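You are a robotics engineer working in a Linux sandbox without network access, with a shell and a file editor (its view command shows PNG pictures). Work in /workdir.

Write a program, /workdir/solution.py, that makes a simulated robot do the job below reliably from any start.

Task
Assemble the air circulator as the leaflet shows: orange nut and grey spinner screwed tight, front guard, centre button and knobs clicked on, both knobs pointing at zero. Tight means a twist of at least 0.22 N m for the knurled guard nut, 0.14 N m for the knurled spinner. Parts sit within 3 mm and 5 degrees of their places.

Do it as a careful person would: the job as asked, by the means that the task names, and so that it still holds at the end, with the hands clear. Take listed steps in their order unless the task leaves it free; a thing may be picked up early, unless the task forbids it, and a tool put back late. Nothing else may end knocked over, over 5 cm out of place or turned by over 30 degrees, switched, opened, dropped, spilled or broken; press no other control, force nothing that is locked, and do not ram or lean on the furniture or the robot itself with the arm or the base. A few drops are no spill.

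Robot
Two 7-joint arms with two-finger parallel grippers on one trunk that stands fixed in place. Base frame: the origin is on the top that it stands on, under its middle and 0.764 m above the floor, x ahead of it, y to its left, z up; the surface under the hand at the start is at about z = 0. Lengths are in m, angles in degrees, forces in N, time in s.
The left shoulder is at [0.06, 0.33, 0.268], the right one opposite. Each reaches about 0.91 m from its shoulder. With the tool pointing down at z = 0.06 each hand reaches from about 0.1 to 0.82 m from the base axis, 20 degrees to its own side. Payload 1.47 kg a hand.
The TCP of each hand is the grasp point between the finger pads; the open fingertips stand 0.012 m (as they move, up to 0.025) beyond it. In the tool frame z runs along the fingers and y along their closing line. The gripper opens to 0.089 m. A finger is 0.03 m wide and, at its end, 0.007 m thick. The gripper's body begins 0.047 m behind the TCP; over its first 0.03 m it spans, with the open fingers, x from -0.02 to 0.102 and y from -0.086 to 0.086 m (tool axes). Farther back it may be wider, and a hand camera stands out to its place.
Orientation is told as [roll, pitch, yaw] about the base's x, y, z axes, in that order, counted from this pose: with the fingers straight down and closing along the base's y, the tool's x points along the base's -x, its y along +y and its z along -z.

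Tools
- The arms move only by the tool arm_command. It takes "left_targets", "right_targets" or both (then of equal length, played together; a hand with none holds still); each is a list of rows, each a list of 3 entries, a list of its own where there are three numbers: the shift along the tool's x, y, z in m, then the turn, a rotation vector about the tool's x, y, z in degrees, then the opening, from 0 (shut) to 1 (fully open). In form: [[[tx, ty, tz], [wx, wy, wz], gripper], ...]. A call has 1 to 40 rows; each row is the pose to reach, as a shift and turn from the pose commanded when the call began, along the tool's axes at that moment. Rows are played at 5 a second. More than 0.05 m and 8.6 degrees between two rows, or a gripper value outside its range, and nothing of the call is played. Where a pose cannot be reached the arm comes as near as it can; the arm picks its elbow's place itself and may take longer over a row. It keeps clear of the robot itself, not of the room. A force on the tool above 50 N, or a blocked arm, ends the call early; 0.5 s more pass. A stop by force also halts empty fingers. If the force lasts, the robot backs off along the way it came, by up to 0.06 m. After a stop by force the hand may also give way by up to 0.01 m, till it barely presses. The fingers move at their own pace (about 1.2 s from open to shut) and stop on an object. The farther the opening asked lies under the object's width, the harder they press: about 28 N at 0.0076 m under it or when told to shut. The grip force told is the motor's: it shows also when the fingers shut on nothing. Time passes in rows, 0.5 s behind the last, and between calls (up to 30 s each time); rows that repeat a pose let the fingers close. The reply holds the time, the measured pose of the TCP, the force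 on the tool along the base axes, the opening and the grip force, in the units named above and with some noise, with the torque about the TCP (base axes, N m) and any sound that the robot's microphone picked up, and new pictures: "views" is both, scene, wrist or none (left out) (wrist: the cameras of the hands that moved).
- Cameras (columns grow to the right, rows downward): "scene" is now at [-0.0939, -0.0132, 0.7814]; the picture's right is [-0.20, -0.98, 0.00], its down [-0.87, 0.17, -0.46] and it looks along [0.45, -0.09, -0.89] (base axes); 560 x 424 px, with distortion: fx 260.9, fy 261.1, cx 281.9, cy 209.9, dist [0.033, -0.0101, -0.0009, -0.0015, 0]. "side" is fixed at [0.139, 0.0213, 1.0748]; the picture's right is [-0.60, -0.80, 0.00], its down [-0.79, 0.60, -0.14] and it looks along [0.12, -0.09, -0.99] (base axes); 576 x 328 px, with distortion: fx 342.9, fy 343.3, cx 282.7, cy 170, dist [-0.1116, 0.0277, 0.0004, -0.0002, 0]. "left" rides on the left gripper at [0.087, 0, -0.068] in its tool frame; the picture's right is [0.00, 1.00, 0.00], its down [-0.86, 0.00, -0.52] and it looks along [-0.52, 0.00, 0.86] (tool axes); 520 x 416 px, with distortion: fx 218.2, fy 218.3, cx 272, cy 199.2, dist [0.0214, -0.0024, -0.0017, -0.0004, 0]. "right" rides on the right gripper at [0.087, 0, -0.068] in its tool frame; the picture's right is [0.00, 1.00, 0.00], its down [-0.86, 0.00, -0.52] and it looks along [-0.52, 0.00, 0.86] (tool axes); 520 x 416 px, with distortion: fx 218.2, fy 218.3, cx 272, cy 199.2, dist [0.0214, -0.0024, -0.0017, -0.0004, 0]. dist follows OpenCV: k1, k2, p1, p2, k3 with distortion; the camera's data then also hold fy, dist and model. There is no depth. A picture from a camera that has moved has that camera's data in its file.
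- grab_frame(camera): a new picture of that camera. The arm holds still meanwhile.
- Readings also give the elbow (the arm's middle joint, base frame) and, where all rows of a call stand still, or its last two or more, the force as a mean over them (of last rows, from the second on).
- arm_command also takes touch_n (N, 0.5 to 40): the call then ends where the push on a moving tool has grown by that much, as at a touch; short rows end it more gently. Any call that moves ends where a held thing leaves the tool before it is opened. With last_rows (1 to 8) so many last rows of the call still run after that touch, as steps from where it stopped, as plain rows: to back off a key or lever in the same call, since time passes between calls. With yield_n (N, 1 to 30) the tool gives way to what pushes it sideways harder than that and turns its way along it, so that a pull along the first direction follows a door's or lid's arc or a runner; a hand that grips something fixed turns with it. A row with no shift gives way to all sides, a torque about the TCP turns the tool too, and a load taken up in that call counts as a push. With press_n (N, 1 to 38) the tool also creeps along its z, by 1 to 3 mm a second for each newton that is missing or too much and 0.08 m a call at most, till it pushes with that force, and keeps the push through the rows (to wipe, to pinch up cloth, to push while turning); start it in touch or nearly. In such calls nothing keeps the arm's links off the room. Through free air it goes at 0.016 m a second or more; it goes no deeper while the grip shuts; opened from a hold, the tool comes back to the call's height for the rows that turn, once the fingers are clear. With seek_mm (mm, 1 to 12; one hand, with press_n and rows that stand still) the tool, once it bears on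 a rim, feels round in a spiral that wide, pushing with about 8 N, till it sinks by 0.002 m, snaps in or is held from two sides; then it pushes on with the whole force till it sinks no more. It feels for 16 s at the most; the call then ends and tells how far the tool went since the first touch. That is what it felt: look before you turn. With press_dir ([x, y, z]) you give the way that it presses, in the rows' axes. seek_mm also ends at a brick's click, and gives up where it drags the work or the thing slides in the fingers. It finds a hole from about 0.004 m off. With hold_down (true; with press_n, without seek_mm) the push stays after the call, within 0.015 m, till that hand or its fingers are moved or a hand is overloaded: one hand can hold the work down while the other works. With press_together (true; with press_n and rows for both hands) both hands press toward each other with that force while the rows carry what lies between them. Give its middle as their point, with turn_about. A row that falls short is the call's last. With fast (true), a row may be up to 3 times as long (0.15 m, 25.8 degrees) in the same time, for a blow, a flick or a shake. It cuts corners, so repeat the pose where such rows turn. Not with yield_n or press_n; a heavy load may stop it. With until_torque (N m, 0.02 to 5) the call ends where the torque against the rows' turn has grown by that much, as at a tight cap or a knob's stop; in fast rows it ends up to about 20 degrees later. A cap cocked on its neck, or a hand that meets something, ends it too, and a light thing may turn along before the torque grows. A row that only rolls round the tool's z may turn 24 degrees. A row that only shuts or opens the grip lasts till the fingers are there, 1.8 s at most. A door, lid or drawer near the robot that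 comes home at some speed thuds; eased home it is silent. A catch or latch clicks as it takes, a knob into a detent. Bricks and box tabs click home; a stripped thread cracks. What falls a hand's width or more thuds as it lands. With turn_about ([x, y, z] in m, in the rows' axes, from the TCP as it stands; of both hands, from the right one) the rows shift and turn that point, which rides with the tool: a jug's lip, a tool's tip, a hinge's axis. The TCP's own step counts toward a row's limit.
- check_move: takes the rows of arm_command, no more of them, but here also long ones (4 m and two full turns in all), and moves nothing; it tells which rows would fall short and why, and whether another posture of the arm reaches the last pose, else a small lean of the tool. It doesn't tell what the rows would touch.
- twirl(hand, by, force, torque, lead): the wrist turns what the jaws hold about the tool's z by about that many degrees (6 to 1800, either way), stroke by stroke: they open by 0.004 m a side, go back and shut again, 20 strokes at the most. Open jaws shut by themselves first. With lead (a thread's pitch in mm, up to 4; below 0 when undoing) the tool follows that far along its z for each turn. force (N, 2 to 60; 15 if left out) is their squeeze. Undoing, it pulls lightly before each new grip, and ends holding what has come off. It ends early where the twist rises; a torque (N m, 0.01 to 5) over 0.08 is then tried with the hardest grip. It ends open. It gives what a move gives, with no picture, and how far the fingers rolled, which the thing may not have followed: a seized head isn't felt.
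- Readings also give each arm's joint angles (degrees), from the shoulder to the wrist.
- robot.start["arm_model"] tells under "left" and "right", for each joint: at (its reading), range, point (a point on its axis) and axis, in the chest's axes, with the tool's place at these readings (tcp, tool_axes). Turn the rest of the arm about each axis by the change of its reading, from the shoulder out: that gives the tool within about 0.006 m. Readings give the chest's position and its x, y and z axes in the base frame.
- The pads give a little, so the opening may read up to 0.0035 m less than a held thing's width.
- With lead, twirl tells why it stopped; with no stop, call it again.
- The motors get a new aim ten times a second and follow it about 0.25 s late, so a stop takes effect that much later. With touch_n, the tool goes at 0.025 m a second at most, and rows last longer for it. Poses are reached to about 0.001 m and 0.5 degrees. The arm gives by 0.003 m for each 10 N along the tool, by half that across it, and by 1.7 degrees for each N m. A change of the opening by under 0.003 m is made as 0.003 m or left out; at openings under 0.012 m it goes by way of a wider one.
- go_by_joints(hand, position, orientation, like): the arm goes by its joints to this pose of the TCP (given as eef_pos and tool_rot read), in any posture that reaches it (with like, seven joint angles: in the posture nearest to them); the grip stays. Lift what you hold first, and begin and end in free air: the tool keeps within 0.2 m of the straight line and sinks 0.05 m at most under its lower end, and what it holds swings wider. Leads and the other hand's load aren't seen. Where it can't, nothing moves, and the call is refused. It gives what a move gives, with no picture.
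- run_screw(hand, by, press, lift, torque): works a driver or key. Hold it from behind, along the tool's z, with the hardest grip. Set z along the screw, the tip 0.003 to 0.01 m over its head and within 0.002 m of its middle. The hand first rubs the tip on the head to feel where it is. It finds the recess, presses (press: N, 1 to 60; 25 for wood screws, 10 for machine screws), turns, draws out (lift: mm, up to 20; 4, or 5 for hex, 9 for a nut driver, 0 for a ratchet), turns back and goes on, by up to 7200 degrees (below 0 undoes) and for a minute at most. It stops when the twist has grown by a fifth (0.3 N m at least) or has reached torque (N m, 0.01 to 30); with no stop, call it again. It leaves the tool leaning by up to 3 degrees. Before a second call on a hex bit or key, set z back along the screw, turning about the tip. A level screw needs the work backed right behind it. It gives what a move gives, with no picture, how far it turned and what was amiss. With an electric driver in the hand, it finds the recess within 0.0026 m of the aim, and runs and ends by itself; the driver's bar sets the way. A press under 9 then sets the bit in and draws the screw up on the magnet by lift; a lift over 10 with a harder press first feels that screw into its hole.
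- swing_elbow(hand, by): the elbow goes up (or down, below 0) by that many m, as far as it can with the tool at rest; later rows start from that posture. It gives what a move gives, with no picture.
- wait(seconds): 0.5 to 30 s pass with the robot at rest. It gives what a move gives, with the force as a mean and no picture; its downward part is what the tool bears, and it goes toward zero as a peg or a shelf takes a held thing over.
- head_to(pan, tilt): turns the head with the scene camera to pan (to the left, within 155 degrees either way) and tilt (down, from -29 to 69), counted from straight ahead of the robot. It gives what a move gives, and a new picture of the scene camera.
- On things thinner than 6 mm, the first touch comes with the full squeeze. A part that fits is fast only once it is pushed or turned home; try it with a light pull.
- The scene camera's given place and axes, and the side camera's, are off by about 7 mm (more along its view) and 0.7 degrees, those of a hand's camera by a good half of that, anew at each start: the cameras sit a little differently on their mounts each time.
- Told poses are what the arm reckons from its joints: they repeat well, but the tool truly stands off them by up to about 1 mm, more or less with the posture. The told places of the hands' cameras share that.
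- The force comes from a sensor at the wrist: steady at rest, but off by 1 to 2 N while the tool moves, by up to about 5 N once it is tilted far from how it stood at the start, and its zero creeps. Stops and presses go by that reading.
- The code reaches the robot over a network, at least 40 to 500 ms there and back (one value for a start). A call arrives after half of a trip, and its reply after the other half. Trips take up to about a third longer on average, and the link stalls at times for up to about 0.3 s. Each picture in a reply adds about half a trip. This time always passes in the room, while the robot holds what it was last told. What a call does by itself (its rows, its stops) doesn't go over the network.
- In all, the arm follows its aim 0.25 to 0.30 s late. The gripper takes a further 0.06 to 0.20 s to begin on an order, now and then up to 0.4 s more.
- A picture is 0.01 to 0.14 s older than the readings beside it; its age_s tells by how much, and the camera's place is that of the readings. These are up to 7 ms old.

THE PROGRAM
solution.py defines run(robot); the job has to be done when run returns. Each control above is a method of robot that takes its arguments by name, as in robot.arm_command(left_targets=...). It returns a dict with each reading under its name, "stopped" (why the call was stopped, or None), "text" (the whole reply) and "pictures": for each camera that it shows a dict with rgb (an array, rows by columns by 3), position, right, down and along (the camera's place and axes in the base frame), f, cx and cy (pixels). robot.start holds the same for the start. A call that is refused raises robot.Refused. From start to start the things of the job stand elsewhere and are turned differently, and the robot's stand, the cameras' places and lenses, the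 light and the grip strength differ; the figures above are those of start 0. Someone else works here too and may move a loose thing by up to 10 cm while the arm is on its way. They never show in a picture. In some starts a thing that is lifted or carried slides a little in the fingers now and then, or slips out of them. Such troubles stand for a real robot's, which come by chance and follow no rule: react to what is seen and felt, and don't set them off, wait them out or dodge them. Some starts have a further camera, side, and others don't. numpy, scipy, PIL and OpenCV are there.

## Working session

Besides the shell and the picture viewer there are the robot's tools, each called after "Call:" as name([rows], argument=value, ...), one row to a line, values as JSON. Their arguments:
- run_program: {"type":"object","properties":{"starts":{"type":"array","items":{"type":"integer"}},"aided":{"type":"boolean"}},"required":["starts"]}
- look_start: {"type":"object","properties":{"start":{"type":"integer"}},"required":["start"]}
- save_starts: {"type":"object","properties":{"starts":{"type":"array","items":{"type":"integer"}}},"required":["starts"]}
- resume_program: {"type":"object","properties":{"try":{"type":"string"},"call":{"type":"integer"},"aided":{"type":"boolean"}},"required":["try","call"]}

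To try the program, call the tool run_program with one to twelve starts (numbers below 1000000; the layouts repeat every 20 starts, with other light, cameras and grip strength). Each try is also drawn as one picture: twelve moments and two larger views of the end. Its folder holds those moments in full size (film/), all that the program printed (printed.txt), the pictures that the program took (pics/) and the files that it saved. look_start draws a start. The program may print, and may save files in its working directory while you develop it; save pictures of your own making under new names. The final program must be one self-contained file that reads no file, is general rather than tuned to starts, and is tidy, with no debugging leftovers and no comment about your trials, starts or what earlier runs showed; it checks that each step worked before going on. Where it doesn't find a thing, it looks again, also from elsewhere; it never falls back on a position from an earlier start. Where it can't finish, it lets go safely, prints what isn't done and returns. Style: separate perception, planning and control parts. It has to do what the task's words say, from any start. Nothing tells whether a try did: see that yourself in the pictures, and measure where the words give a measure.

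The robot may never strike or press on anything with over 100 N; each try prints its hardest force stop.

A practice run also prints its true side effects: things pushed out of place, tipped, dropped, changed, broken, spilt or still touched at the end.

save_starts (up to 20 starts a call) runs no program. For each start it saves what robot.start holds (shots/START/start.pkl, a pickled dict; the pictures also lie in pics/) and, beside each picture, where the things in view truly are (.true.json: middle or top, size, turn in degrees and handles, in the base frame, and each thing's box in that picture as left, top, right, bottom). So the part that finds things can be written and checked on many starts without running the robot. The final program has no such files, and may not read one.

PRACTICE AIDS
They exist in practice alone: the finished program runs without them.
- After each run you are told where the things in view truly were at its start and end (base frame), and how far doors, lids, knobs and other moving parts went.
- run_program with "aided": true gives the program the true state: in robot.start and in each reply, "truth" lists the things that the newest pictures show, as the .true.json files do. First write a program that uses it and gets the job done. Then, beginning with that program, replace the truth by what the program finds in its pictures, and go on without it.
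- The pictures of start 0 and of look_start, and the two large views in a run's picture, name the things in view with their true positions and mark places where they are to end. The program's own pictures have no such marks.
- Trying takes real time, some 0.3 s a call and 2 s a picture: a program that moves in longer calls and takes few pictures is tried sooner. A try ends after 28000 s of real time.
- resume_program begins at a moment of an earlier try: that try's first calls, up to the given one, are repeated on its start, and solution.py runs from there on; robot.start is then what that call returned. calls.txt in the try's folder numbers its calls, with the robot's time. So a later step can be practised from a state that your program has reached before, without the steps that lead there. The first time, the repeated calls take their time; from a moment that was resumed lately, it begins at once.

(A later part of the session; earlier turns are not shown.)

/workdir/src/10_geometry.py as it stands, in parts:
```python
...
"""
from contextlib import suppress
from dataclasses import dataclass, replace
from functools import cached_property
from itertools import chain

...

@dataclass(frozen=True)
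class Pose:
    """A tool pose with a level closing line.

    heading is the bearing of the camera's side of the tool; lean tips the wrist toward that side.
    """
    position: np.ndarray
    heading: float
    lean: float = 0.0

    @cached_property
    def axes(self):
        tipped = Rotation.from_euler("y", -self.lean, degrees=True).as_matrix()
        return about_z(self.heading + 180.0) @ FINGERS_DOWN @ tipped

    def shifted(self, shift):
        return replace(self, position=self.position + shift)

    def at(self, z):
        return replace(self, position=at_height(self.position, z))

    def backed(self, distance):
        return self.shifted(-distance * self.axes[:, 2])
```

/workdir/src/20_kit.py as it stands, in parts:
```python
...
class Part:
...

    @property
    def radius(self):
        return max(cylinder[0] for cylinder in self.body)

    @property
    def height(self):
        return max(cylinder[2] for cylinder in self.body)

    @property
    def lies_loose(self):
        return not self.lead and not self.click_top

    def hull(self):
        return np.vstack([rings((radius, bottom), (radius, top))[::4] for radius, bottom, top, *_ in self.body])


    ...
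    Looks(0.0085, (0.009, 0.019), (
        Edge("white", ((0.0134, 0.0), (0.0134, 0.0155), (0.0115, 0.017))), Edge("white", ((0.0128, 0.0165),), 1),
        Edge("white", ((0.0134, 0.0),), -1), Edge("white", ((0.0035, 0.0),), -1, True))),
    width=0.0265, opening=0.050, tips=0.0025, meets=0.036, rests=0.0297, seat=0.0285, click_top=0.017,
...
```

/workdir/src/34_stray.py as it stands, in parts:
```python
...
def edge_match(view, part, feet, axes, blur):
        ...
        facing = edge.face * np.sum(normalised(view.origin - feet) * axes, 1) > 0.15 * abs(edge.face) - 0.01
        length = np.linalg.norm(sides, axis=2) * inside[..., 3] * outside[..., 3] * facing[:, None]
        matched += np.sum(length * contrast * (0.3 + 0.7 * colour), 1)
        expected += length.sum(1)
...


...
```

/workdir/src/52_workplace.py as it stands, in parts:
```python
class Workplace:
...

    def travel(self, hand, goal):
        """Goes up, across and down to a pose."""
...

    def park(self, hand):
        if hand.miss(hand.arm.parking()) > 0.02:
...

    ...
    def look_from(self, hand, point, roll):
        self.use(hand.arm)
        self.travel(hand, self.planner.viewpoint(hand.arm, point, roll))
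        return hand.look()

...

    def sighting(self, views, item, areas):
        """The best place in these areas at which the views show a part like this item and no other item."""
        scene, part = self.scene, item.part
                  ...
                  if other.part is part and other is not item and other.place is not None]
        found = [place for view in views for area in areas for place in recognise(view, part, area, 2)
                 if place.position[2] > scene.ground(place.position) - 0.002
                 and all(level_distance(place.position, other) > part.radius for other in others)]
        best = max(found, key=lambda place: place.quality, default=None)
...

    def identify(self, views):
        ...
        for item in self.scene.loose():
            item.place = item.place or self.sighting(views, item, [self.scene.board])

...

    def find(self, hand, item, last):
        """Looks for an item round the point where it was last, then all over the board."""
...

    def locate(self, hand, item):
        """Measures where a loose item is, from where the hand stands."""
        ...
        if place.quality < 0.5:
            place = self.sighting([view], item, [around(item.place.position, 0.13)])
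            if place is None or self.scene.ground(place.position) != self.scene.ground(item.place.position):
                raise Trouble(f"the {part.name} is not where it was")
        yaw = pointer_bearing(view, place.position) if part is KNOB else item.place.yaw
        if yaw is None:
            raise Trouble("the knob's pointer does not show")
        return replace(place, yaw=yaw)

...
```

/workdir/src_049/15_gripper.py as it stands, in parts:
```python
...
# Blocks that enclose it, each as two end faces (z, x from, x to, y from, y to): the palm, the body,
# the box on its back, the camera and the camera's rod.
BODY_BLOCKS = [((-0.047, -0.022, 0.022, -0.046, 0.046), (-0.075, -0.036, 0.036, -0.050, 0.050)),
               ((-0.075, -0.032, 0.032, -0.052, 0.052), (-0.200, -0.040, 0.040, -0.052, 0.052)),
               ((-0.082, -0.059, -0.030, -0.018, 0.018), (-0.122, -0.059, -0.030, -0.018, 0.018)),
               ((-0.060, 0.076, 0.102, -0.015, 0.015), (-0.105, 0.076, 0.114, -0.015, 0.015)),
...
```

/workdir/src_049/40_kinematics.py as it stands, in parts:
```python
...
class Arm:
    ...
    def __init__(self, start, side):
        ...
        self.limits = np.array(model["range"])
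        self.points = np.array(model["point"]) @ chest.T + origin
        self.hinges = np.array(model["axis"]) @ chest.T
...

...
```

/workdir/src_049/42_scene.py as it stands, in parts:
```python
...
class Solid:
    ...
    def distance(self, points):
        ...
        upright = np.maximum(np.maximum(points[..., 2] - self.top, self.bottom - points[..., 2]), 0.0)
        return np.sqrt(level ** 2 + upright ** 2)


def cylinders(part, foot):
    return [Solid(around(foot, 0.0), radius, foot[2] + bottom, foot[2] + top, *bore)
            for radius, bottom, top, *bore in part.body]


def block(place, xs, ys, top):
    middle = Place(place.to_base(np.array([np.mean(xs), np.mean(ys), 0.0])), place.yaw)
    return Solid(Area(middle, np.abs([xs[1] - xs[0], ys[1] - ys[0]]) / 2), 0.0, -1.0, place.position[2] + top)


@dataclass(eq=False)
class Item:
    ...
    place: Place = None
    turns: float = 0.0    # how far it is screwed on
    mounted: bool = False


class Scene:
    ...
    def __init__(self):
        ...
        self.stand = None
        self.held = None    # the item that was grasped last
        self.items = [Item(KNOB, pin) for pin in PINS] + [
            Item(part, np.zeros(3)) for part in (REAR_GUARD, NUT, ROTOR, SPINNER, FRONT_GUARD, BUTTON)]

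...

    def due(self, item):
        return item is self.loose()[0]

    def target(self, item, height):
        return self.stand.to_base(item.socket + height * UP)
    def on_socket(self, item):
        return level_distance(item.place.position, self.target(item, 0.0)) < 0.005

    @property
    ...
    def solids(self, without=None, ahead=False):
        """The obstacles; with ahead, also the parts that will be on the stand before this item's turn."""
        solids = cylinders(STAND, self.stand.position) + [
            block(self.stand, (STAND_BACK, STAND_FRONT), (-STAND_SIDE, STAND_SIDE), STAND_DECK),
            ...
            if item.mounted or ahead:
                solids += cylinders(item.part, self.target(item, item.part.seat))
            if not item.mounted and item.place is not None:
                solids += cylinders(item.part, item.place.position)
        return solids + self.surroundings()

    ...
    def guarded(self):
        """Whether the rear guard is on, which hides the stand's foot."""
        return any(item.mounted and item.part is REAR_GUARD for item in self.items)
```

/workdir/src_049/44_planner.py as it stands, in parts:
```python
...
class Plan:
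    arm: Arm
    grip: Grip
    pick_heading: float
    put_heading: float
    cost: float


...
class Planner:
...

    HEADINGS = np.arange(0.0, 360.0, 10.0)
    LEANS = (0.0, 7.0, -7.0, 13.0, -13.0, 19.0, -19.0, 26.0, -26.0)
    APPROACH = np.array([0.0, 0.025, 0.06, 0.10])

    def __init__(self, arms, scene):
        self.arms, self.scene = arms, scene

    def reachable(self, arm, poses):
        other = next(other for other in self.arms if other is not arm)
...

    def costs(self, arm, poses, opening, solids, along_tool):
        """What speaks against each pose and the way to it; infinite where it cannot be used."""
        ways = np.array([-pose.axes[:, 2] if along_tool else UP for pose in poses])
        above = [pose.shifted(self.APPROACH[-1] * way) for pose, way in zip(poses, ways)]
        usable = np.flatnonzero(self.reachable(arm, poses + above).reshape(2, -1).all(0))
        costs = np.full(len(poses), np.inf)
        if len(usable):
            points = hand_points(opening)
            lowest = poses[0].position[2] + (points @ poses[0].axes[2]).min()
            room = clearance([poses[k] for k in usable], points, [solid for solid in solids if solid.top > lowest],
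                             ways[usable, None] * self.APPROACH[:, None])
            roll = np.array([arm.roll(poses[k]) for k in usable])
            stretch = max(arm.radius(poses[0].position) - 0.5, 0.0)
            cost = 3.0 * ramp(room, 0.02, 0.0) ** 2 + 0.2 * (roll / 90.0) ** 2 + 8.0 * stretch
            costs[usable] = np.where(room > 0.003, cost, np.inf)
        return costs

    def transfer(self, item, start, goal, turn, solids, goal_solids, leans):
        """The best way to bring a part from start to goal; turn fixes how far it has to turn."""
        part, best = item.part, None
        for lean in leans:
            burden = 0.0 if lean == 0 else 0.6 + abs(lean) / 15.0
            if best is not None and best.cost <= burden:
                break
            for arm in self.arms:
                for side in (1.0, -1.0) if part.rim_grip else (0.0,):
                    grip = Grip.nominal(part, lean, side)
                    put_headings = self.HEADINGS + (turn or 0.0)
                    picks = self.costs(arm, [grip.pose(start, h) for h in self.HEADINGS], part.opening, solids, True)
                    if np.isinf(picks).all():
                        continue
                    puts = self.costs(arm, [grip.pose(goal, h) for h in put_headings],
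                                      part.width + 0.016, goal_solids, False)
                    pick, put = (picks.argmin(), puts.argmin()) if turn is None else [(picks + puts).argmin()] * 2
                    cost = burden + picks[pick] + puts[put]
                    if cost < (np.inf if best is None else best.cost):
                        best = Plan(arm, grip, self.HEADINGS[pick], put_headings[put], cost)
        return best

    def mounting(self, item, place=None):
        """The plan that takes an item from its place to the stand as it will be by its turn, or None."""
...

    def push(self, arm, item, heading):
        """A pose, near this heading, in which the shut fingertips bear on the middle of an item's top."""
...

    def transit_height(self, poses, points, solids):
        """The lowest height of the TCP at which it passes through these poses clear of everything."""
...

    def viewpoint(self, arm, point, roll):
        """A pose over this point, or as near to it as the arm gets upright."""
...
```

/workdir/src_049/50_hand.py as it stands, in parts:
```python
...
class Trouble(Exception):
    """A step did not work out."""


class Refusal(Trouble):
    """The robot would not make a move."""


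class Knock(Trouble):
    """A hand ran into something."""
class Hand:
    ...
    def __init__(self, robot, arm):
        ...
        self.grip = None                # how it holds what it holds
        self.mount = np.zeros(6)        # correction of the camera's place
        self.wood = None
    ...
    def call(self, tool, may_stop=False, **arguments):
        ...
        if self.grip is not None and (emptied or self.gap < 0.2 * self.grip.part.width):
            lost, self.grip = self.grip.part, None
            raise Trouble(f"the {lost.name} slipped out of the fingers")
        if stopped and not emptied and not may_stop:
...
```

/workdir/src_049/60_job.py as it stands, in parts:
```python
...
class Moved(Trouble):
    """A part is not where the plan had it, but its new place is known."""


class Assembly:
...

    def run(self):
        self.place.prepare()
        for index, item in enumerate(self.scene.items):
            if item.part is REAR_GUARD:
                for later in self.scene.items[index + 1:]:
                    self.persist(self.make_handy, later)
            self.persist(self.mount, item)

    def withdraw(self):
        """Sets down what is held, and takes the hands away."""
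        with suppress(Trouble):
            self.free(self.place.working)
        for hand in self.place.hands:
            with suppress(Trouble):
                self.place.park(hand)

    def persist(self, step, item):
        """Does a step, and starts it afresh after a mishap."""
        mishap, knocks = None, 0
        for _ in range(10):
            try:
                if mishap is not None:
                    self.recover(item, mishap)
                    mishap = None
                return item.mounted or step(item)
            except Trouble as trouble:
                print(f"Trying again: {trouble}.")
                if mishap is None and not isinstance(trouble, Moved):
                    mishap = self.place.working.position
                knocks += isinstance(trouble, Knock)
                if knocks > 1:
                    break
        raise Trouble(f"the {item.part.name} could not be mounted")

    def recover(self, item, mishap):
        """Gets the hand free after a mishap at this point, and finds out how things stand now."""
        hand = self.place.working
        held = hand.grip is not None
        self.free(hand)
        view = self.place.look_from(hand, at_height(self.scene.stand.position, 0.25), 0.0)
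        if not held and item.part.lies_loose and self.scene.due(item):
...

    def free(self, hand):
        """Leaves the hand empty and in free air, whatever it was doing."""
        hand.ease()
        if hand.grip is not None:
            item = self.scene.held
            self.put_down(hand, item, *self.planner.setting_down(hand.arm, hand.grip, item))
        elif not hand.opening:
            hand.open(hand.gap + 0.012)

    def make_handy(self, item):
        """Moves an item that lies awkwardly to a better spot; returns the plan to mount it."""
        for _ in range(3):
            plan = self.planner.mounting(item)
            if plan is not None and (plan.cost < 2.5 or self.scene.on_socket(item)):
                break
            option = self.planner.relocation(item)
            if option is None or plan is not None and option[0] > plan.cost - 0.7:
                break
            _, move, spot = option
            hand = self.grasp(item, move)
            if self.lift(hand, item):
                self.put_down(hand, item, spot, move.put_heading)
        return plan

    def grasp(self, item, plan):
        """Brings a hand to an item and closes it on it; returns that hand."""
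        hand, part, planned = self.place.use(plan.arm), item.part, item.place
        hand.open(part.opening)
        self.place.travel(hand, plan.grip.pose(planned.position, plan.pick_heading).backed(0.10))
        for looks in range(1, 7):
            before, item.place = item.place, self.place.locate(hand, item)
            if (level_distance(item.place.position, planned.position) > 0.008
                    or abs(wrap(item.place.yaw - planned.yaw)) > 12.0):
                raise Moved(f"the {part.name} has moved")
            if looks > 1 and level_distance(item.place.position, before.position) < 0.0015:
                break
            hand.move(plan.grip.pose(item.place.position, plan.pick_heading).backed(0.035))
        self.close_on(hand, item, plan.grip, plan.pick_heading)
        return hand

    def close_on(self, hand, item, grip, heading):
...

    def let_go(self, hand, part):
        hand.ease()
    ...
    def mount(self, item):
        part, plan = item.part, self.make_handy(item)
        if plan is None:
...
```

View /workdir/v/a.png

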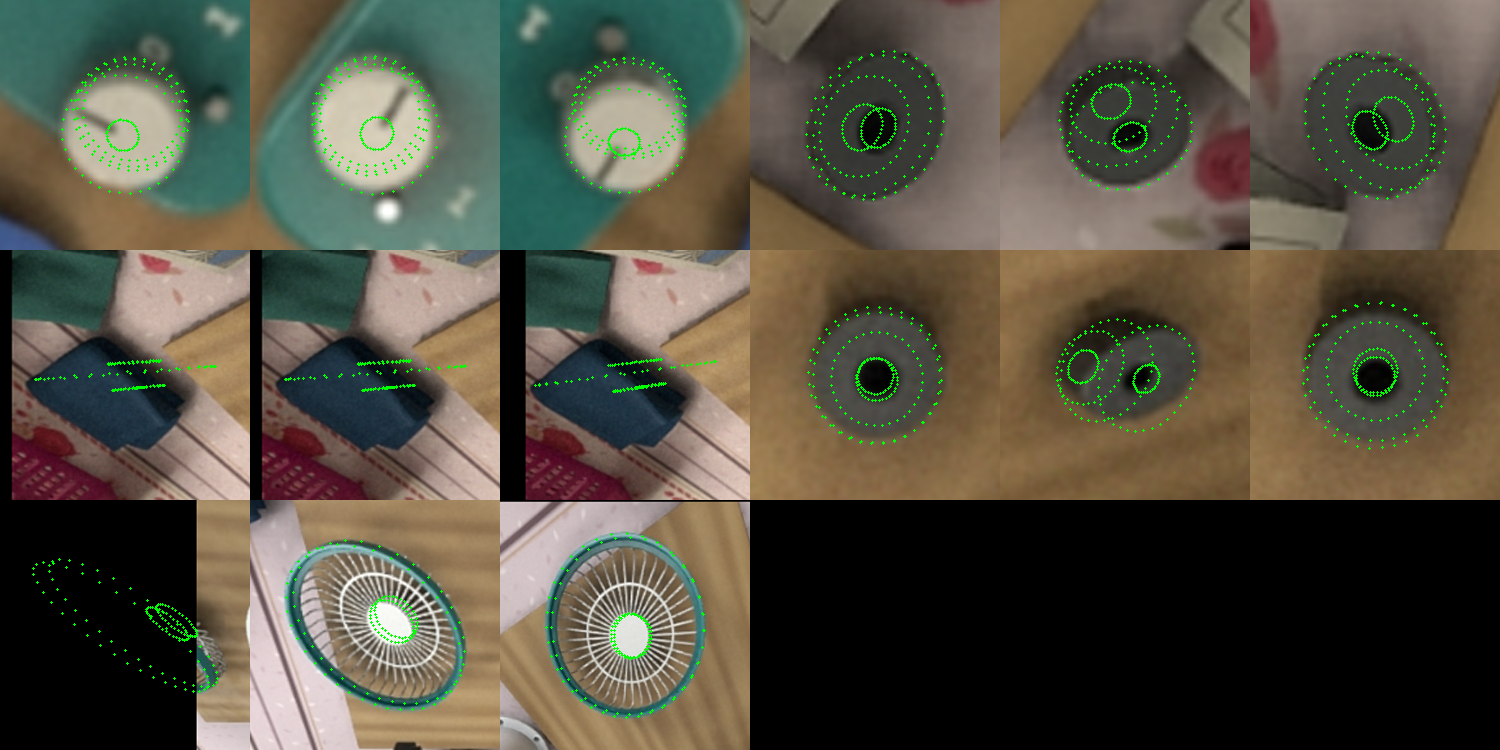

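```bash
cd /workdir; cat > /tmp/e.py <<'E'
exec(open('dev/ed.py').read())
sub('20_kit.py',('''        Edge("white", ((0.0134, 0.0), (0.0134, 0.0155), (0.0115, 0.017))), Edge("white", ((0.0128, 0.0165),), 1),
        Edge("white", ((0.0134, 0.0),), -1), Edge("white", ((0.0035, 0.0),), -1, True))),''',
'''        Edge("white", ((0.0134, 0.0), (0.0134, 0.016))), Edge("white", ((0.0132, 0.016),), 1),
        Edge("white", ((0.0132, 0.0),), -1), Edge("white", ((0.0035, 0.0),), -1, True))),'''),
('''    def hull(self):
        return np.vstack([rings((radius, bottom), (radius, top))[::4] for radius, bottom, top, *_ in self.body])
''','''    @property
    def small(self):
        """Whether it fits between the fingers as a whole."""
        return 2 * self.radius < FULL_OPENING

    def half_height(self, tilt):
        """The height of its middle where it rests upright, on its side or upside down."""
        return self.radius if abs(tilt) == 90 else self.height / 2

    def hull(self):
        return np.vstack([rings((radius, bottom), (radius, top))[::4] for radius, bottom, top, *_ in self.body])
'''))
sub('34_stray.py',('''        length = np.linalg.norm(sides, axis=2) * inside[..., 3] * outside[..., 3] * facing[:, None]
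''','''        weight = facing * max(1.0, 0.012 / edge.profile[0][0])
        length = np.linalg.norm(sides, axis=2) * inside[..., 3] * outside[..., 3] * weight[:, None]
'''),('contrast * (0.3 + 0.7 * colour)','contrast * (0.2 + 0.8 * colour)'))
sub('15_gripper.py',('''# the box on its back, the camera and the camera's rod.''','''# the wrist, the box on its back, the camera and the camera's rod.'''),
('''               ((-0.082, -0.059,''','''               ((-0.200, -0.060, 0.060, -0.060, 0.060), (-0.300, -0.075, 0.075, -0.075, 0.075)),
               ((-0.082, -0.059,'''))
sub('40_kinematics.py',('''        self.points = np.array(model["point"])''','''        self.limits[5, 0] = 10.0    # so that the wrist never straightens
        self.points = np.array(model["point"])'''))

# ---- scene
sub('42_scene.py',('''        return np.sqrt(level ** 2 + upright ** 2)


def cylinders(part, foot):
    return [Solid(around(foot, 0.0), radius, foot[2] + bottom, foot[2] + top, *bore)
            for radius, bottom, top, *bore in part.body]
''','''        return np.sqrt(level ** 2 + upright ** 2)

    def shrunk(self, by):
        return Solid(self.area, self.radius - by, self.bottom + by, self.top - by, self.bore + by)


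def cylinders(part, place):
    foot = place.position
    if place.tilt > 5.0:
        hull, middle = place.to_base(part.hull()), place.to_base(part.height / 2 * UP)
        return [Solid(around(middle, 0.0), np.linalg.norm((hull - middle)[:, :2], axis=1).max(), -1.0, hull[:, 2].max())]
    return [Solid(around(foot, 0.0), radius, foot[2] + bottom, foot[2] + top, *bore)
            for radius, bottom, top, *bore in part.body]
'''),
('''    turns: float = 0.0    # how far it is screwed on
    mounted: bool = False
''','''    lost: bool = False      # it has to be looked for, from that place on
    astray: bool = False    # it lies so that it cannot be mounted from there
    turns: float = 0.0      # how far it is screwed on
    mounted: bool = False

    @property
    def middle(self):
        return self.place.to_base(self.part.looks.middle * UP)
'''),
('''        self.held = None    # the item that was grasped last
''','''        self.held = None    # the item that a hand went for last
'''),
('''    def due(self, item):
        return item is self.loose()[0]

''','''    def item(self, part):
        return next(item for item in self.items if item.part is part)

'''),
('''        return level_distance(item.place.position, self.target(item, 0.0)) < 0.005
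''','''        """Whether an item sits on its pin or on the shaft, fast or not."""
        offset = item.place.position - self.target(item, (item.part.rests + item.part.seat) / 2)
        return np.hypot(*offset[:2]) < 0.005 and abs(offset[2]) < 0.009 and item.place.tilt < 10.0
'''),
('cylinders(STAND, self.stand.position)','cylinders(STAND, self.stand)'),
('cylinders(item.part, self.target(item, item.part.seat))','cylinders(item.part, Place(self.target(item, item.part.seat)))'),
('cylinders(item.part, item.place.position)','cylinders(item.part, item.place)'),
('return any(item.mounted and item.part is REAR_GUARD for item in self.items)','return self.item(REAR_GUARD).mounted'))

# ---- planner
cut('44_planner.py','@dataclass(frozen=True)\nclass Grip:','@dataclass(frozen=True)\nclass Plan:','''@dataclass(frozen=True)
class Grip:
    """How a part sits in the hand as it is put down; foot runs from the TCP to the point under it, x along the heading."""
    part: Part
    lean: float
    foot: np.ndarray
    turn: float = 0.0     # the part's yaw, counted from the heading
    tilt: float = 0.0     # its tilt toward the heading: upright, on its side or upside down
    swing: float = 0.0    # by how much more it and the hand are tilted as it is picked up

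    @classmethod
    def nominal(cls, part, lean, side=0.0, along=None, tilt=0.0):
        """The grip with the part's axis crossing the fingertips at this distance from their middle."""
        along, slope = 0.005 * np.sign(lean) if along is None else along, np.sin(np.radians(lean))
        fingers = Pose(np.zeros(3), 0.0, lean).axes @ [along, 0.0, fingertip(part.width)]
        height = part.tips + 0.015 * abs(slope) - along * slope
        return cls(part, lean, fingers + [0.0, side * part.rim_grip, -height], tilt=tilt)

    @classmethod
    def quarter_turn(cls, part, lean, tilt):
        """The grip that turns a small part toward upright, as deep as the fingertips clear the ground before and after."""
        def depth(lean):
            return fingertip(part.width) * np.cos(np.radians(lean)) + 0.015 * abs(np.sin(np.radians(lean))) + 0.002

        swing = -90.0 * np.sign(lean)
        along = np.sign(swing) * (depth(lean + swing) - part.half_height(tilt + swing))
        return cls(part, lean, np.array([along, 0.0, -depth(lean)]), tilt=tilt, swing=swing)

    def taken(self, pose, place):
        """The grip that comes about on an upright part with the hand in this pose; the jaws centre it between them."""
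        along, _, height = about_z(-pose.heading) @ (place.position - pose.position)
        return replace(self, lean=pose.lean, foot=np.array([along, self.foot[1], height]),
                       turn=wrap(place.yaw - pose.heading))

    def pose(self, foot, heading):
        return Pose(foot - about_z(heading) @ self.foot, heading, self.lean)

    def pose_on(self, place, heading):
        """The pose that takes the part where and as it lies."""
        part, swing = self.part, wrap(place.tilt_toward(heading) - self.tilt)
        if part.small:
            point, from_foot = part.height / 2 * UP, part.half_height(self.tilt) * UP
        else:
            point = from_foot = np.array([0.0, -self.foot[1], part.tips])
        held = place.position + place.tip.apply(about_z(heading) @ point)
        return Pose(held - tipping(swing, heading).apply(about_z(heading) @ (self.foot + from_foot)),
                    heading, self.lean + swing)

    def misfit(self, place, heading):
        """What speaks against taking the part at this heading: the jaws would have to twist it."""
        sideways = np.degrees(np.arcsin(np.clip(abs(place.axes[:, 2] @ unit(heading + 90.0)), 0.0, 1.0)))
        beyond = wrap(place.tilt_toward(heading) - self.tilt - self.swing)
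        fits = sideways < (35.0 if self.part.small else 15.0) and abs(beyond) < (25.0 if self.swing else 60.0)
        return (sideways / 15.0) ** 2 if fits else np.inf

    def place(self, pose):
        return Place(pose.position + about_z(pose.heading) @ self.foot, pose.heading + self.turn)

    def points(self):
        """The part's hull, in the tool frame."""
        hull = tipping(self.tilt, 0.0).apply(self.part.hull() - self.part.height / 2 * UP)
        return (hull + self.part.half_height(self.tilt) * UP + self.foot) @ Pose(np.zeros(3), 0.0, self.lean).axes


''')
cut('44_planner.py','    HEADINGS = np.arange','    def reachable(','''    HEADINGS = np.arange(0.0, 360.0, 10.0)
    LEANS = (0.0, 7.0, -7.0, 13.0, -13.0, 19.0, -19.0, 26.0, -26.0)
    STEEP_LEANS = (33.0, -35.0, -45.0, -57.0)    # as far as the camera and the body clear the ground

    def __init__(self, arms, scene):
        self.arms, self.scene = arms, scene

''')
cut('44_planner.py','    def costs(','    def push(','''    def costs(self, arm, poses, opening, solids, along_tool):
        """What speaks against each pose and the way to it; infinite where it cannot be used."""
        ways = np.array([-pose.axes[:, 2] if along_tool else UP for pose in poses])
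        above = [pose.shifted(0.10 * way) for pose, way in zip(poses, ways)]
        usable = np.flatnonzero(self.reachable(arm, poses + above).reshape(2, -1).all(0))
        costs = np.full(len(poses), np.inf)
        if len(usable):
            points = hand_points(opening)
            lowest = min(pose.position[2] + (points @ pose.axes[2]).min() for pose in poses)
            shifts = (ways[usable, None] * np.array([[0.0], [0.025], [0.06], [0.10], [0.10]])
                      + np.outer([0.0, 0.0, 0.0, 0.0, 0.06], UP))
            room = clearance([poses[k] for k in usable], points, [solid for solid in solids if solid.top > lowest], shifts)
            roll = np.array([arm.roll(poses[k]) for k in usable])
            stretch = max(arm.radius(poses[0].position) - 0.5, 0.0)
            cost = 3.0 * ramp(room, 0.02, 0.0) ** 2 + 0.2 * (roll / 90.0) ** 2 + 8.0 * stretch
            costs[usable] = np.where(room > 0.003, cost, np.inf)
        return costs

    def pick_costs(self, arm, grip, place, opening, solids):
        """For each heading, what speaks against picking a part up with this grip."""
        poses = [grip.pose_on(place, heading) for heading in self.HEADINGS]
        costs = np.array([grip.misfit(place, pose.heading) if -66.0 < pose.lean < 38.0 else np.inf for pose in poses])
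        fitting = np.flatnonzero(np.isfinite(costs))
        if len(fitting):
            costs[fitting] += self.costs(arm, [poses[k] for k in fitting], opening, solids, True)
        return costs

    def put_costs(self, arm, grip, foot, solids, turn=0.0):
        """For each heading, turned by this much, what speaks against putting a part down with this grip."""
        return self.costs(arm, [grip.pose(foot, heading + turn) for heading in self.HEADINGS],
                          grip.part.width + 0.016, solids, False)

    @staticmethod
    def burden(lean):
        return 0.0 if lean == 0 else 0.6 + abs(lean) / 15.0

    def mounting(self, item, place=None):
        """The plan that takes an item from its place to the stand as it will be by its turn, or None."""
        place, part, best = place or item.place, item.part, None
        solids, seat = self.scene.solids(item, ahead=True), self.scene.target(item, part.seat)
        turn = wrap(self.scene.stand.yaw - place.yaw) if part is KNOB else 0.0
        for lean, arm, side in product(self.LEANS[:1] if part.lead else self.LEANS, self.arms, part.sides):
            if best is not None and best.cost <= self.burden(lean):
                break
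            grip = Grip.nominal(part, lean, side)
            picks = self.pick_costs(arm, grip, place, part.opening, solids)
            if np.isfinite(picks).any():
                puts = self.put_costs(arm, grip, seat, solids, turn)
                pick, put = [(picks + puts).argmin()] * 2 if part is KNOB else (picks.argmin(), puts.argmin())
                cost = self.burden(lean) + picks[pick] + puts[put]
                if cost < (np.inf if best is None else best.cost):
                    best = Plan(arm, grip, part.opening, self.HEADINGS[pick], self.HEADINGS[put] + turn, cost)
        return best

    def quarter_turns(self, part, tilt):
        """The grips that turn a part from its side to upright, or from upside down to its side."""
        return [Grip.quarter_turn(part, lean, -np.sign(lean) * (tilt - 90.0)) for lean in (33.0, -57.0)]

    def grips(self, item):
        """The grips for an item as it lies, each with what speaks against it, the handiest first."""
        part = item.part
        tilt = 90.0 * round(item.place.tilt / 90.0) if part.small else 0.0
        grips = [(0.0, grip) for grip in self.quarter_turns(part, tilt)] if tilt else []
        leans = self.LEANS + self.STEEP_LEANS[:1 if part.rim_grip else None]
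        for lean, side, way in product(leans, part.sides, (1.0, -1.0) if tilt == 90 else (1.0,)):
            for along in (0.005 * np.sign(lean), 0.010, -0.010):
                if along * lean >= 0.0 and (abs(lean) < 30.0 or abs(along) > 0.005):
                    grips.append((self.burden(lean) + 50.0 * abs(along) + 4.0 * bool(tilt),
                                  Grip.nominal(part, lean, side, along, way * tilt)))
        return sorted(grips, key=lambda option: option[0])

    def picks(self, item, opening, solids):
        """The better ways to pick an item up as it lies, as plans that lack the heading to put it down with."""
        plans = []
        for (burden, grip), arm in product(self.grips(item), self.arms):
            if len(plans) > 3 and burden > plans[0].cost + 1.0 and not plans[0].grip.swing:
                break
            costs = burden + self.pick_costs(arm, grip, item.place, opening, solids)
            if np.isfinite(costs.min()):
                plans.append(Plan(arm, grip, opening, self.HEADINGS[costs.argmin()], None, costs.min()))
                plans.sort(key=lambda plan: plan.cost)
        return plans[:8]

    def turning_costs(self, grip, spot, solids):
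        """For each heading at which a part is put down not yet upright, what speaks against its next quarter turn."""
        part, costs = grip.part, np.full(len(self.HEADINGS), np.inf)
        for arm, turning in product(self.arms, self.quarter_turns(part, abs(grip.tilt))):
            before = turning.tilt + turning.swing
            foot = spot + part.half_height(before) * UP
            poses = [turning.pose_on(Place(foot - tip.apply(part.height / 2 * UP), tip=tip), heading)
                     for heading in self.HEADINGS for tip in [tipping(before, heading)]]
            picks = self.costs(arm, poses, part.opening, solids, True)
            costs = np.minimum(costs, picks.min() if abs(before) == 180 else np.roll(picks, 18 * (before != grip.tilt)))
        return costs

    def free_spots(self, item, near, count=5, apart=0.035):
        """Spots on the board with room for the part and the fingers, the handiest first."""
        part, scene = item.part, self.scene
        spots = scene.board.grown(-part.radius - 0.02).grid(0.01).reshape(-1, 3)
        room = np.min([solid.level_gap(spots) for solid in scene.solids(item, ahead=True)], 0) - part.radius
        from_bases = np.min([np.linalg.norm((spots - arm.base)[:, :2], axis=1) for arm in self.arms], 0)
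        from_shaft = np.linalg.norm(spots - scene.stand.position, axis=1)
        cost = (np.linalg.norm(spots - at_height(near, BOARD_TOP), axis=1) + 0.4 * ramp(room, 0.04, 0.0)
                + 1.0 * ramp(from_bases, 0.25, 0.19) + 0.5 * ramp(from_shaft, 0.18, 0.12))
        chosen = []
        for index in np.argsort(cost):
            if room[index] > 0.008 and all(level_distance(spots[index], spot) > apart for spot in chosen):
                chosen.append(spots[index])
                if len(chosen) == count:
                    break
        return chosen

    def relocation(self, item):
        """For an item that lies awkwardly: how awkwardly it would lie at a better spot, a plan and that spot; or None.

        Where the fingers have no room by the reckoning, which is on the safe side, they may feel their way.
        """
        part, solids, options = item.part, self.scene.solids(item), []
        picks = self.picks(item, part.opening, solids) or self.picks(item, part.width + 0.010, solids)
        if item.astray and not picks:
            picks = self.picks(item, part.width + 0.010, [solid.shrunk(0.007) for solid in solids])
        near = item.place.position
        for spot in self.free_spots(item, near) + self.free_spots(item, near, 10, 0.08)[1:] if picks else []:
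            plans, turning = [], cache(lambda tilt: self.turning_costs(part, tilt, spot, solids))
            for pick in picks:
                if plans and pick.cost > min(plan.cost for plan in plans):
                    break
                costs = pick.cost + self.put_costs(pick.arm, pick.grip, spot, solids)
                if pick.grip.tilt:
                    costs += turning(pick.grip.tilt)
                if np.isfinite(costs.min()):
                    plans.append(replace(pick, put_heading=self.HEADINGS[costs.argmin()], cost=costs.min()))
            if not plans:
                continue
            plan = min(plans, key=lambda plan: plan.cost)
            onward = plan if plan.grip.tilt else self.mounting(
                item, Place(spot, item.place.yaw + plan.put_heading - plan.pick_heading))
            options.append((10.0 if onward is None else onward.cost, plan, spot))
            if options[-1][0] < 1.2 or len(options) == 6:
                break
        return min(options, key=lambda option: option[0], default=None)

    def setting_down(self, arm, grip, item):
        """A free spot on the board for a held item, and the hand's heading there."""
        solids, options = self.scene.solids(item), []
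        for spot in self.free_spots(item, item.place.position) + self.free_spots(item, arm.base + 0.3 * unit(0.0)):
            costs = self.put_costs(arm, grip, spot, solids)
            options.append((costs.min(), spot, self.HEADINGS[costs.argmin()]))
            if costs.min() < 1.0:
                break
        return min(options, key=lambda option: option[0])[1:]

''')
sub('44_planner.py',('''    def turning_costs(self, grip, spot, solids):
        """For each heading at which a part is put down not yet upright, what speaks against its next quarter turn."""
        part, costs = grip.part, np.full(len(self.HEADINGS), np.inf)
        for arm, turning in product(self.arms, self.quarter_turns(part, abs(grip.tilt))):
            before = turning.tilt + turning.swing
            foot = spot + part.half_height(before) * UP
            poses = [turning.pose_on(Place(foot - tip.apply(part.height / 2 * UP), tip=tip), heading)
                     for heading in self.HEADINGS for tip in [tipping(before, heading)]]
            picks = self.costs(arm, poses, part.opening, solids, True)
            costs = np.minimum(costs, picks.min() if abs(before) == 180 else np.roll(picks, 18 * (before != grip.tilt)))
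''','''    def turning_costs(self, part, tilt, spot, solids):
        """For each heading toward which a part is put down with this tilt, what speaks against its next quarter turn."""
        middle, costs = spot + part.half_height(tilt) * UP, np.full(len(self.HEADINGS), np.inf)
        for arm, grip in product(self.arms, self.quarter_turns(part, abs(tilt))):
            tips = [tipping(grip.tilt + grip.swing, heading) for heading in self.HEADINGS]
            poses = [grip.pose_on(Place(middle - tip.apply(part.height / 2 * UP), tip=tip), heading)
                     for heading, tip in zip(self.HEADINGS, tips)]
            picks = self.costs(arm, poses, part.opening, solids, True)
            half_turn = len(picks) // 2 if grip.swing * tilt < 0 else 0
            costs = np.minimum(costs, picks.min() if abs(tilt) == 180 else np.roll(picks, half_turn))
'''),
('''    grip: Grip
    pick_heading''','''    grip: Grip
    opening: float
    pick_heading'''))
cut('44_planner.py','    def transit_height(','    def viewpoint(','''    def transit_height(self, poses, points, solids, lowest):
        """The lowest height of the TCP, from this one up, at which it passes through these poses clear of everything."""
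        ground = BOARD_TOP + 0.015 - min((points @ pose.axes[2]).min() for pose in poses)
        for z in np.arange(max(lowest, ground), 0.42, 0.015):
            if clearance([pose.at(z) for pose in poses], points, solids).min() > 0.024:
                return z
        return 0.42

    def low_way(self, poses, points, solids):
        """Level stretches through these poses, each as its last pose: first upward, then downward, and all low."""
        lowest = min(poses[0].position[2], poses[-1].position[2])
        needed = [self.transit_height(pair, points, solids, lowest) for pair in zip(poses, poses[1:])]
        needed[0], needed[-1] = max(needed[0], poses[0].position[2]), max(needed[-1], poses[-1].position[2])
        heights = np.minimum(np.maximum.accumulate(needed), np.maximum.accumulate(needed[::-1])[::-1])
        stretches = [[heights[0]]]
        ends = []
        for pose, z in zip(poses[1:], heights):
            if np.ptp(stretches[-1] + [z]) > 0.02:
                stretches.append([z])
            stretches[-1].append(z)
            ends[len(stretches) - 1:] = [pose.at(max(stretches[-1]))]
        return ends

    def way_out(self, pose, points, solids):
        """The first pose, going back along the tool, from which the way straight up is no tighter."""
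        upward = np.outer(np.arange(0.0, 0.16, 0.02), UP)[None]
        for back in (0.0, 0.03, 0.06):
            out = pose.backed(back)
            if clearance([out], points, solids, upward)[0] > min(0.008, 0.9 * clearance([out], points, solids)[0]):
                return out
        return pose.backed(0.10)

''')
sub('10_geometry.py',('from functools import cached_property','from functools import cache, cached_property'),('import chain','import chain, product'))
sub('20_kit.py',('''    def half_height(self, tilt):''','''    @property
    def sides(self):
        """The sides of the hand on which its axis can lie in the grip."""
        return (1.0, -1.0) if self.rim_grip else (0.0,)

    def half_height(self, tilt):'''))

# ---- workplace
cut('52_workplace.py','    def travel(','    def park(','''    def outfit(self, hand):
        """Points on a hand and on what it holds, and the obstacles for them."""
        return hand_points(max(hand.opening, hand.gap), hand.grip), self.scene.solids(self.scene.held if hand.grip else None)

    def travel(self, hand, goal):
        """Goes up, across and down to a pose; a part is carried no higher than it has to be."""
        poses = [hand.pose] + hand.arm.path(hand.pose, goal)
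        if hand.grip is not None:
            legs = [(end.position[2], end) for end in self.planner.low_way(poses, *self.outfit(hand))]
        else:
            lowest = min(hand.position[2], goal.position[2])
            height = 0.32 if self.scene.stand is None else self.planner.transit_height(poses, *self.outfit(hand), lowest)
            legs = [(max(height, hand.position[2]), goal.at(max(height, goal.position[2])))]
        for height, end in legs:
            hand.move(hand.pose.at(height), within=0.005, step=0.04)
            hand.swing(end)
        hand.move(goal)

''')
sub('52_workplace.py',('''        self.travel(hand, self.planner.viewpoint(hand.arm, point, roll))
''','''        pose = self.planner.viewpoint(hand.arm, point, roll)
        self.travel(hand, pose.at(self.planner.transit_height([pose], *self.outfit(hand), point[2])))
'''),
('''    def sighting(self, views, item, areas):
        """The best place in these areas at which''','''    def sighting(self, views, item, area):
        """The best place in this area at which'''),
('''for view in views for area in areas for place in recognise(view, part, area, 2)
                 if place.position[2] > scene.ground(place.position) - 0.002
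                 and all(''','''for view in views for place in recognise(view, part, area, 2)
                 if all('''),
('self.sighting(views, item, [self.scene.board])','self.sighting(views, item, self.scene.board)'),
('self.sighting([view], item, [around(item.place.position, 0.13)])','self.sighting([view], item, around(item.place.position, 0.13))'),
('''                raise Trouble(f"the {part.name} is not where it was")''','''                item.astray = True
                raise Trouble(f"the {part.name} is not where it was")'''),
('''            raise Trouble("the knob's pointer does not show")''','''            item.astray = True
            raise Trouble("the knob's pointer does not show")'''))
cut('52_workplace.py','    def find(','    def locate(','''    def look_round(self, point):
        """Views of a point from three sides, with the hand that gets there best."""
        hand = min(self.hands, key=lambda hand: abs(hand.arm.radius(point) - 0.35) - 0.1 * (hand is self.working))
        hand.open(FULL_OPENING)
        rolls = (-115.0, 0.0, 115.0) if hand.arm.roll(hand.pose) < 0.0 else (115.0, 0.0, -115.0)
        return [self.look_from(hand, point, roll) for roll in rolls]

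    def guesses(self, views, item):
        """Places anywhere on the table, in any attitude, at which the views may show this item; the best first."""
        part, scene = item.part, self.scene
        alike = [scene.target(other, other.part.seat + other.part.looks.middle) if other.mounted else other.middle
                 for other in scene.items if other is not item and not other.lost and other.part.colour == part.colour]
        table = Area(Place(at_height(scene.board.place.position, 0.004), scene.board.place.yaw), scene.board.half + 0.2)
        places = [examine(views, part, point) for point in blobs(views, part, table, 6)
                  if all(np.linalg.norm(point - middle) > 0.015 for middle in alike)]
        return sorted((place for place in places if place.quality > 0.45), key=lambda place: -place.quality)

    def find(self, item):
        """Looks for a lost item round the place where it was last, then over the stand, then everywhere."""
        part, last, views = item.part, item.place, []
        for more in (lambda: self.look_round(at_height(last.position, np.clip(last.position[2] + 0.15, 0.19, 0.3))),
                     lambda: self.look_round(at_height(self.scene.stand.position, 0.3)), self.tour):
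            views += more()
            for guess in self.guesses(views, item)[:2]:
                item.place = guess
                close = self.look_round(item.middle + (0.09 + part.radius) * UP)
                item.place = examine(close, part, item.middle)
                if item.place.quality > 0.6:
                    stayed = np.linalg.norm(item.place.position - last.position) < 0.008
                    item.lost, item.astray = False, not self.lies_ready(close, item) or item.astray and stayed
                    return
                item.place = last
        raise Trouble(f"the {part.name} is nowhere to be seen")

    def lies_ready(self, views, item):
        """Whether an item stands upright on its socket or in plain view on the board; if so, it is placed exactly."""
        part, place, scene = item.part, item.place, self.scene
        if part is NUT and place.tilt > 90.0:
            item.place = place = Place(place.to_base(part.height * UP), tip=place.tip * tipping(180.0, 0.0))
        if scene.on_socket(item):
            item.place = Place(at_height(place.position, scene.target(item, part.rests)[2]))
            return True
        if (place.tilt > 20.0 or abs(place.position[2] - BOARD_TOP) > 0.005
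                or scene.board.inset(place.position) < 0.6 * part.radius):
            return False
        upright = Place(at_height(item.middle, BOARD_TOP))
        upright = fit(views, part.outlines, pull_in(views[-1], part.outlines, upright, 0.004))
        if upright.quality > 0.5:
            item.place = upright
        return upright.quality > 0.5

''')
sub('20_kit.py',('''    @property
    def lies_loose(self):''','''    @property
    def colour(self):
        return self.looks.edges[0].colour

    @property
    def lies_loose(self):'''))

# ---- job
cut('60_job.py','    def run(self):','    def withdraw(','''    def run(self):
        """Works through the items; after a mishap it finds out how things stand and goes on from there."""
        self.place.prepare()
        troubles, shaken = Counter(), False
        while loose := self.scene.loose():
            try:
                if shaken:
                    self.free(self.place.working)
                    shaken = False
                self.advance(loose)
            except Trouble as trouble:
                print(f"Mishap: {trouble}.")
                troubles.update([str(trouble), type(trouble)])
                if troubles[str(trouble)] > trouble.patience or troubles[Knock] > 2:
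                    return
                if not isinstance(trouble, Moved):
                    shaken = True
                    self.doubt()

    def doubt(self):
        """Notes that the item in work may no longer be where it was, unless the hand still holds it."""
        hand, item = self.place.working, self.scene.held
        if item is not None and not item.mounted and hand.grip is None:
            item.place, item.lost = hand.dropped_at or item.place, True
            hand.dropped_at = None

    def advance(self, loose):
        """Takes the next step: gets back an item that went astray, or else mounts the one that is due."""
        for item in loose:
            if item.lost or item.astray:
                self.retrieve(item)
                return
        if loose[0].part is REAR_GUARD:
            for later in loose[1:]:
                self.make_handy(later)
        self.mount(loose[0])

    def retrieve(self, item):
        """Finds an item, and brings it to the board or turns it a quarter toward upright if it needs that."""
        rotor, option = self.scene.item(ROTOR), None
        self.scene.held = item
        if item.lost:
            self.place.find(item)
        if item.astray and not item.lost:
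            option = self.planner.relocation(item)
        if option is not None:
            self.relocate(item, *option[1:])
            item.lost, item.astray = True, False
        elif item.lost or item.astray:
            if item.part is not SPINNER or not rotor.mounted:
                raise Trouble(f"the {item.part.name} " + ("is nowhere to be seen" if item.lost else "is out of reach"))
            print("Taking the rotor off again to get at the spinner.")
            rotor.place, rotor.astray, rotor.mounted = Place(self.scene.target(rotor, ROTOR.seat)), True, False
            item.lost = True

''')
sub('52_workplace.py',('''        raise Trouble(f"the {part.name} is nowhere to be seen")

    def lies_ready''','''
    def lies_ready'''))
cut('60_job.py','    def persist(','    def free(','')
cut('60_job.py','    def free(','    def let_go(','''    def free(self, hand):
        """Leaves the hand empty and in free air, whatever it was doing."""
        hand.ease()
        if hand.grip is not None:
            item = self.scene.held
            self.put_down(hand, item, *self.planner.setting_down(hand.arm, hand.grip, item))
            item.lost = item.astray
            return
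        if not hand.opening:
            hand.open(hand.gap + 0.012)
        if abs(hand.pose.lean) > 10.0 and hand.position[2] < 0.15:
            hand.move(hand.pose.backed(0.06))

    def make_handy(self, item):
        """Moves an item that lies awkwardly to a better spot; returns the plan to mount it."""
        for _ in range(3):
            plan = self.planner.mounting(item)
            if plan is not None and (plan.cost < 2.5 or self.scene.on_socket(item)):
                break
            option = self.planner.relocation(item)
            if option is None or plan is not None and option[0] > plan.cost - 0.7:
                break
            self.relocate(item, *option[1:])
        return plan

    def relocate(self, item, plan, spot):
        hand = self.grasp(item, plan)
        if self.lift(hand, item):
            self.put_down(hand, item, spot, plan.put_heading)

    def grasp(self, item, plan):
        """Brings a hand to an item, follows it by eye where it lies in plain view, and closes on it; returns that hand."""
        hand, part, planned = self.place.use(plan.arm), item.part, item.place
        self.scene.held = item
        hand.open(plan.opening)
        self.place.travel(hand, plan.grip.pose_on(planned, plan.pick_heading).backed(0.10))
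        for looks in range(0 if item.astray or self.scene.on_socket(item) and part is not KNOB else 6):
            before, item.place = item.place, self.place.locate(hand, item)
            if (level_distance(item.place.position, planned.position) > 0.008
                    or abs(wrap(item.place.yaw - planned.yaw)) > 12.0):
                raise Moved(f"the {part.name} has moved")
            if looks and level_distance(item.place.position, before.position) < 0.0015:
                break
            hand.move(plan.grip.pose_on(item.place, plan.pick_heading).backed(0.035))
        self.close_on(hand, item, plan.grip, plan.pick_heading)
        return hand

    def close_on(self, hand, item, grip, heading):
        part, pose = item.part, grip.pose_on(item.place, heading)
        hand.move(pose.backed(0.035))
        if hand.feel(pose, pose.axes[:, 2], step=0.004):
            if hand.miss(pose) > (0.007 if item.astray else 0.002):
                raise Trouble(f"the fingers came down on something at the {part.name}")
            hand.move(hand.pose.backed(0.001), within=0.0007)
        hand.shut()
        if not max(0.001, part.width - 0.004) < hand.gap < part.width + (0.007 if item.astray else 0.004):
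            raise Trouble(f"the fingers did not close on the {part.name}")
        hand.grip = grip if item.astray else grip.taken(hand.pose, item.place)

    def lift(self, hand, item):
        """Takes the grasped item up; lets it go instead where a light pull shows that it is fast on the stand."""
        part, start = item.part, hand.pose
        if self.scene.on_socket(item) and hand.feel(start.shifted(0.006 * UP), UP):
            hand.move(start, within=0.001)
            self.let_go(hand, part)
            return False
        foot = item.place.position
        on_shaft = foot[2] > 0.06 and level_distance(foot, self.scene.stand.position) < part.radius + 0.01
        free = self.scene.target(item, part.meets)[2] if on_shaft or self.scene.on_socket(item) else 0.0
        hand.move(start.shifted((max(free - foot[2], 0.0) + 0.012) * UP))
        hand.move(self.planner.way_out(hand.pose, *self.place.outfit(hand)))
        return True

''')
sub('60_job.py',('''    """A part is not where the plan had it, but its new place is known."""
''','''    """A part is not where the plan had it, but its new place is known."""
    patience = 20
'''),
('''        part, plan = item.part, self.make_handy(item)
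        if plan is None:
''','''        part, plan = item.part, self.make_handy(item)
        self.scene.held = item
        if plan is None:
'''))
sub('50_hand.py',('''    """A step did not work out."""
''','''    """A step did not work out."""
    patience = 5    # how often the same trouble is borne


class Slip(Trouble):
    """A part left the fingers."""
    patience = 12
'''),
('''            lost, self.grip = self.grip.part, None
            raise Trouble(f"the {lost.name} slipped out of the fingers")''','''            lost, self.dropped_at, self.grip = self.grip.part, self.grip.place(self.pose), None
            raise Slip(f"the {lost.name} slipped out of the fingers")'''),
('''        self.mount = np.zeros(6) ''','''        self.dropped_at = None          # where that was when it slipped out
        self.mount = np.zeros(6) '''))
sub('10_geometry.py',('from contextlib','from collections import Counter\nfrom contextlib'))
E
python /tmp/e.py && sh mk.sh; cat dev/t_plan.py
```

```text
1940 final.py
exec(open('dev/lib.py').read())
from truth import things
def scene_of(s):
    T=things(s); sc=Scene(); g=lambda k:[t for t in T if k in t['name']]
    b=(g('kit board') or [dict(centre=np.array(g('motor')[0]['centre'])+[0.023,0,0],yaw=-90)])[0]; sc.board=Area(Place(at_height(b['centre'],BOARD_TOP),b['yaw']+90),np.array([0.17,0.38]))
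    t=g('motor')[0]; sc.stand=Place(at_height(np.array(t['centre'])+0.038*unit(t['yaw']+90),BOARD_TOP),t['yaw']+90)
    kn=sorted(g('knob'),key=lambda t:-t['centre'][1])
    nominal={'knob':(-.09,-.29),'front guard':(.065,-.27),'centre button':(-.09,-.2),'spinner':(-.085,-.125),'guard nut':(.01,-.125)}
    for i,it in enumerate(sc.items):
        c=kn[i:i+1] if i<2 else g(KEY[it.part.name])
        it.place=Place(at_height(c[0]['centre'],BOARD_TOP),c[0]['yaw']+90) if c else Place(sc.board.place.to_base(np.r_[nominal[it.part.name],0]))
    return sc
def fmt(p,it,goal):
    a=p.arm; return f"{it.part.name[:3]}:{a.side[0]}{p.grip.lean:+.0f}/{a.roll(p.grip.pose(it.place.position,p.pick_heading)):.0f},{a.roll(p.grip.pose(goal,p.put_heading)):.0f}/{p.cost:.1f}".replace('+0','')
if __name__=='__main__':
  for s in map(int,sys.argv[1:]) if len(sys.argv)>1 else range(20):
    st=pickle.load(open(f'shots/{s}/start.pkl','rb')); sc=scene_of(s); P=Planner([Arm(st,'left'),Arm(st,'right')],sc); out=[]; t0=time.time()
    def prepare(it):
        for k in range(2):
            p=P.mounting(it)
            if p is not None and p.cost<2.5: return p
            r=P.relocation(it)
            if r is None: out.append('NO-RELOC'); return p
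            if p is not None and r[0]>p.cost-0.7: return p
            out.append('['+fmt(r[1],it,r[2])+str(np.round(sc.board.place.to_local(r[2])[:2]*1e3).astype(int))+']')
            it.place=Place(r[2],it.place.yaw+r[1].put_heading-r[1].pick_heading)
        return P.mounting(it)
    for it in sc.items:
        if it.part is REAR_GUARD:
            for later in sc.items[3:]: prepare(later)
        p=prepare(it); out.append('NONE '+it.part.name if p is None else fmt(p,it,sc.target(it,0))); it.mounted=True
    print(s,'%.0fs'%(time.time()-t0),' '.join(out),flush=True)
```

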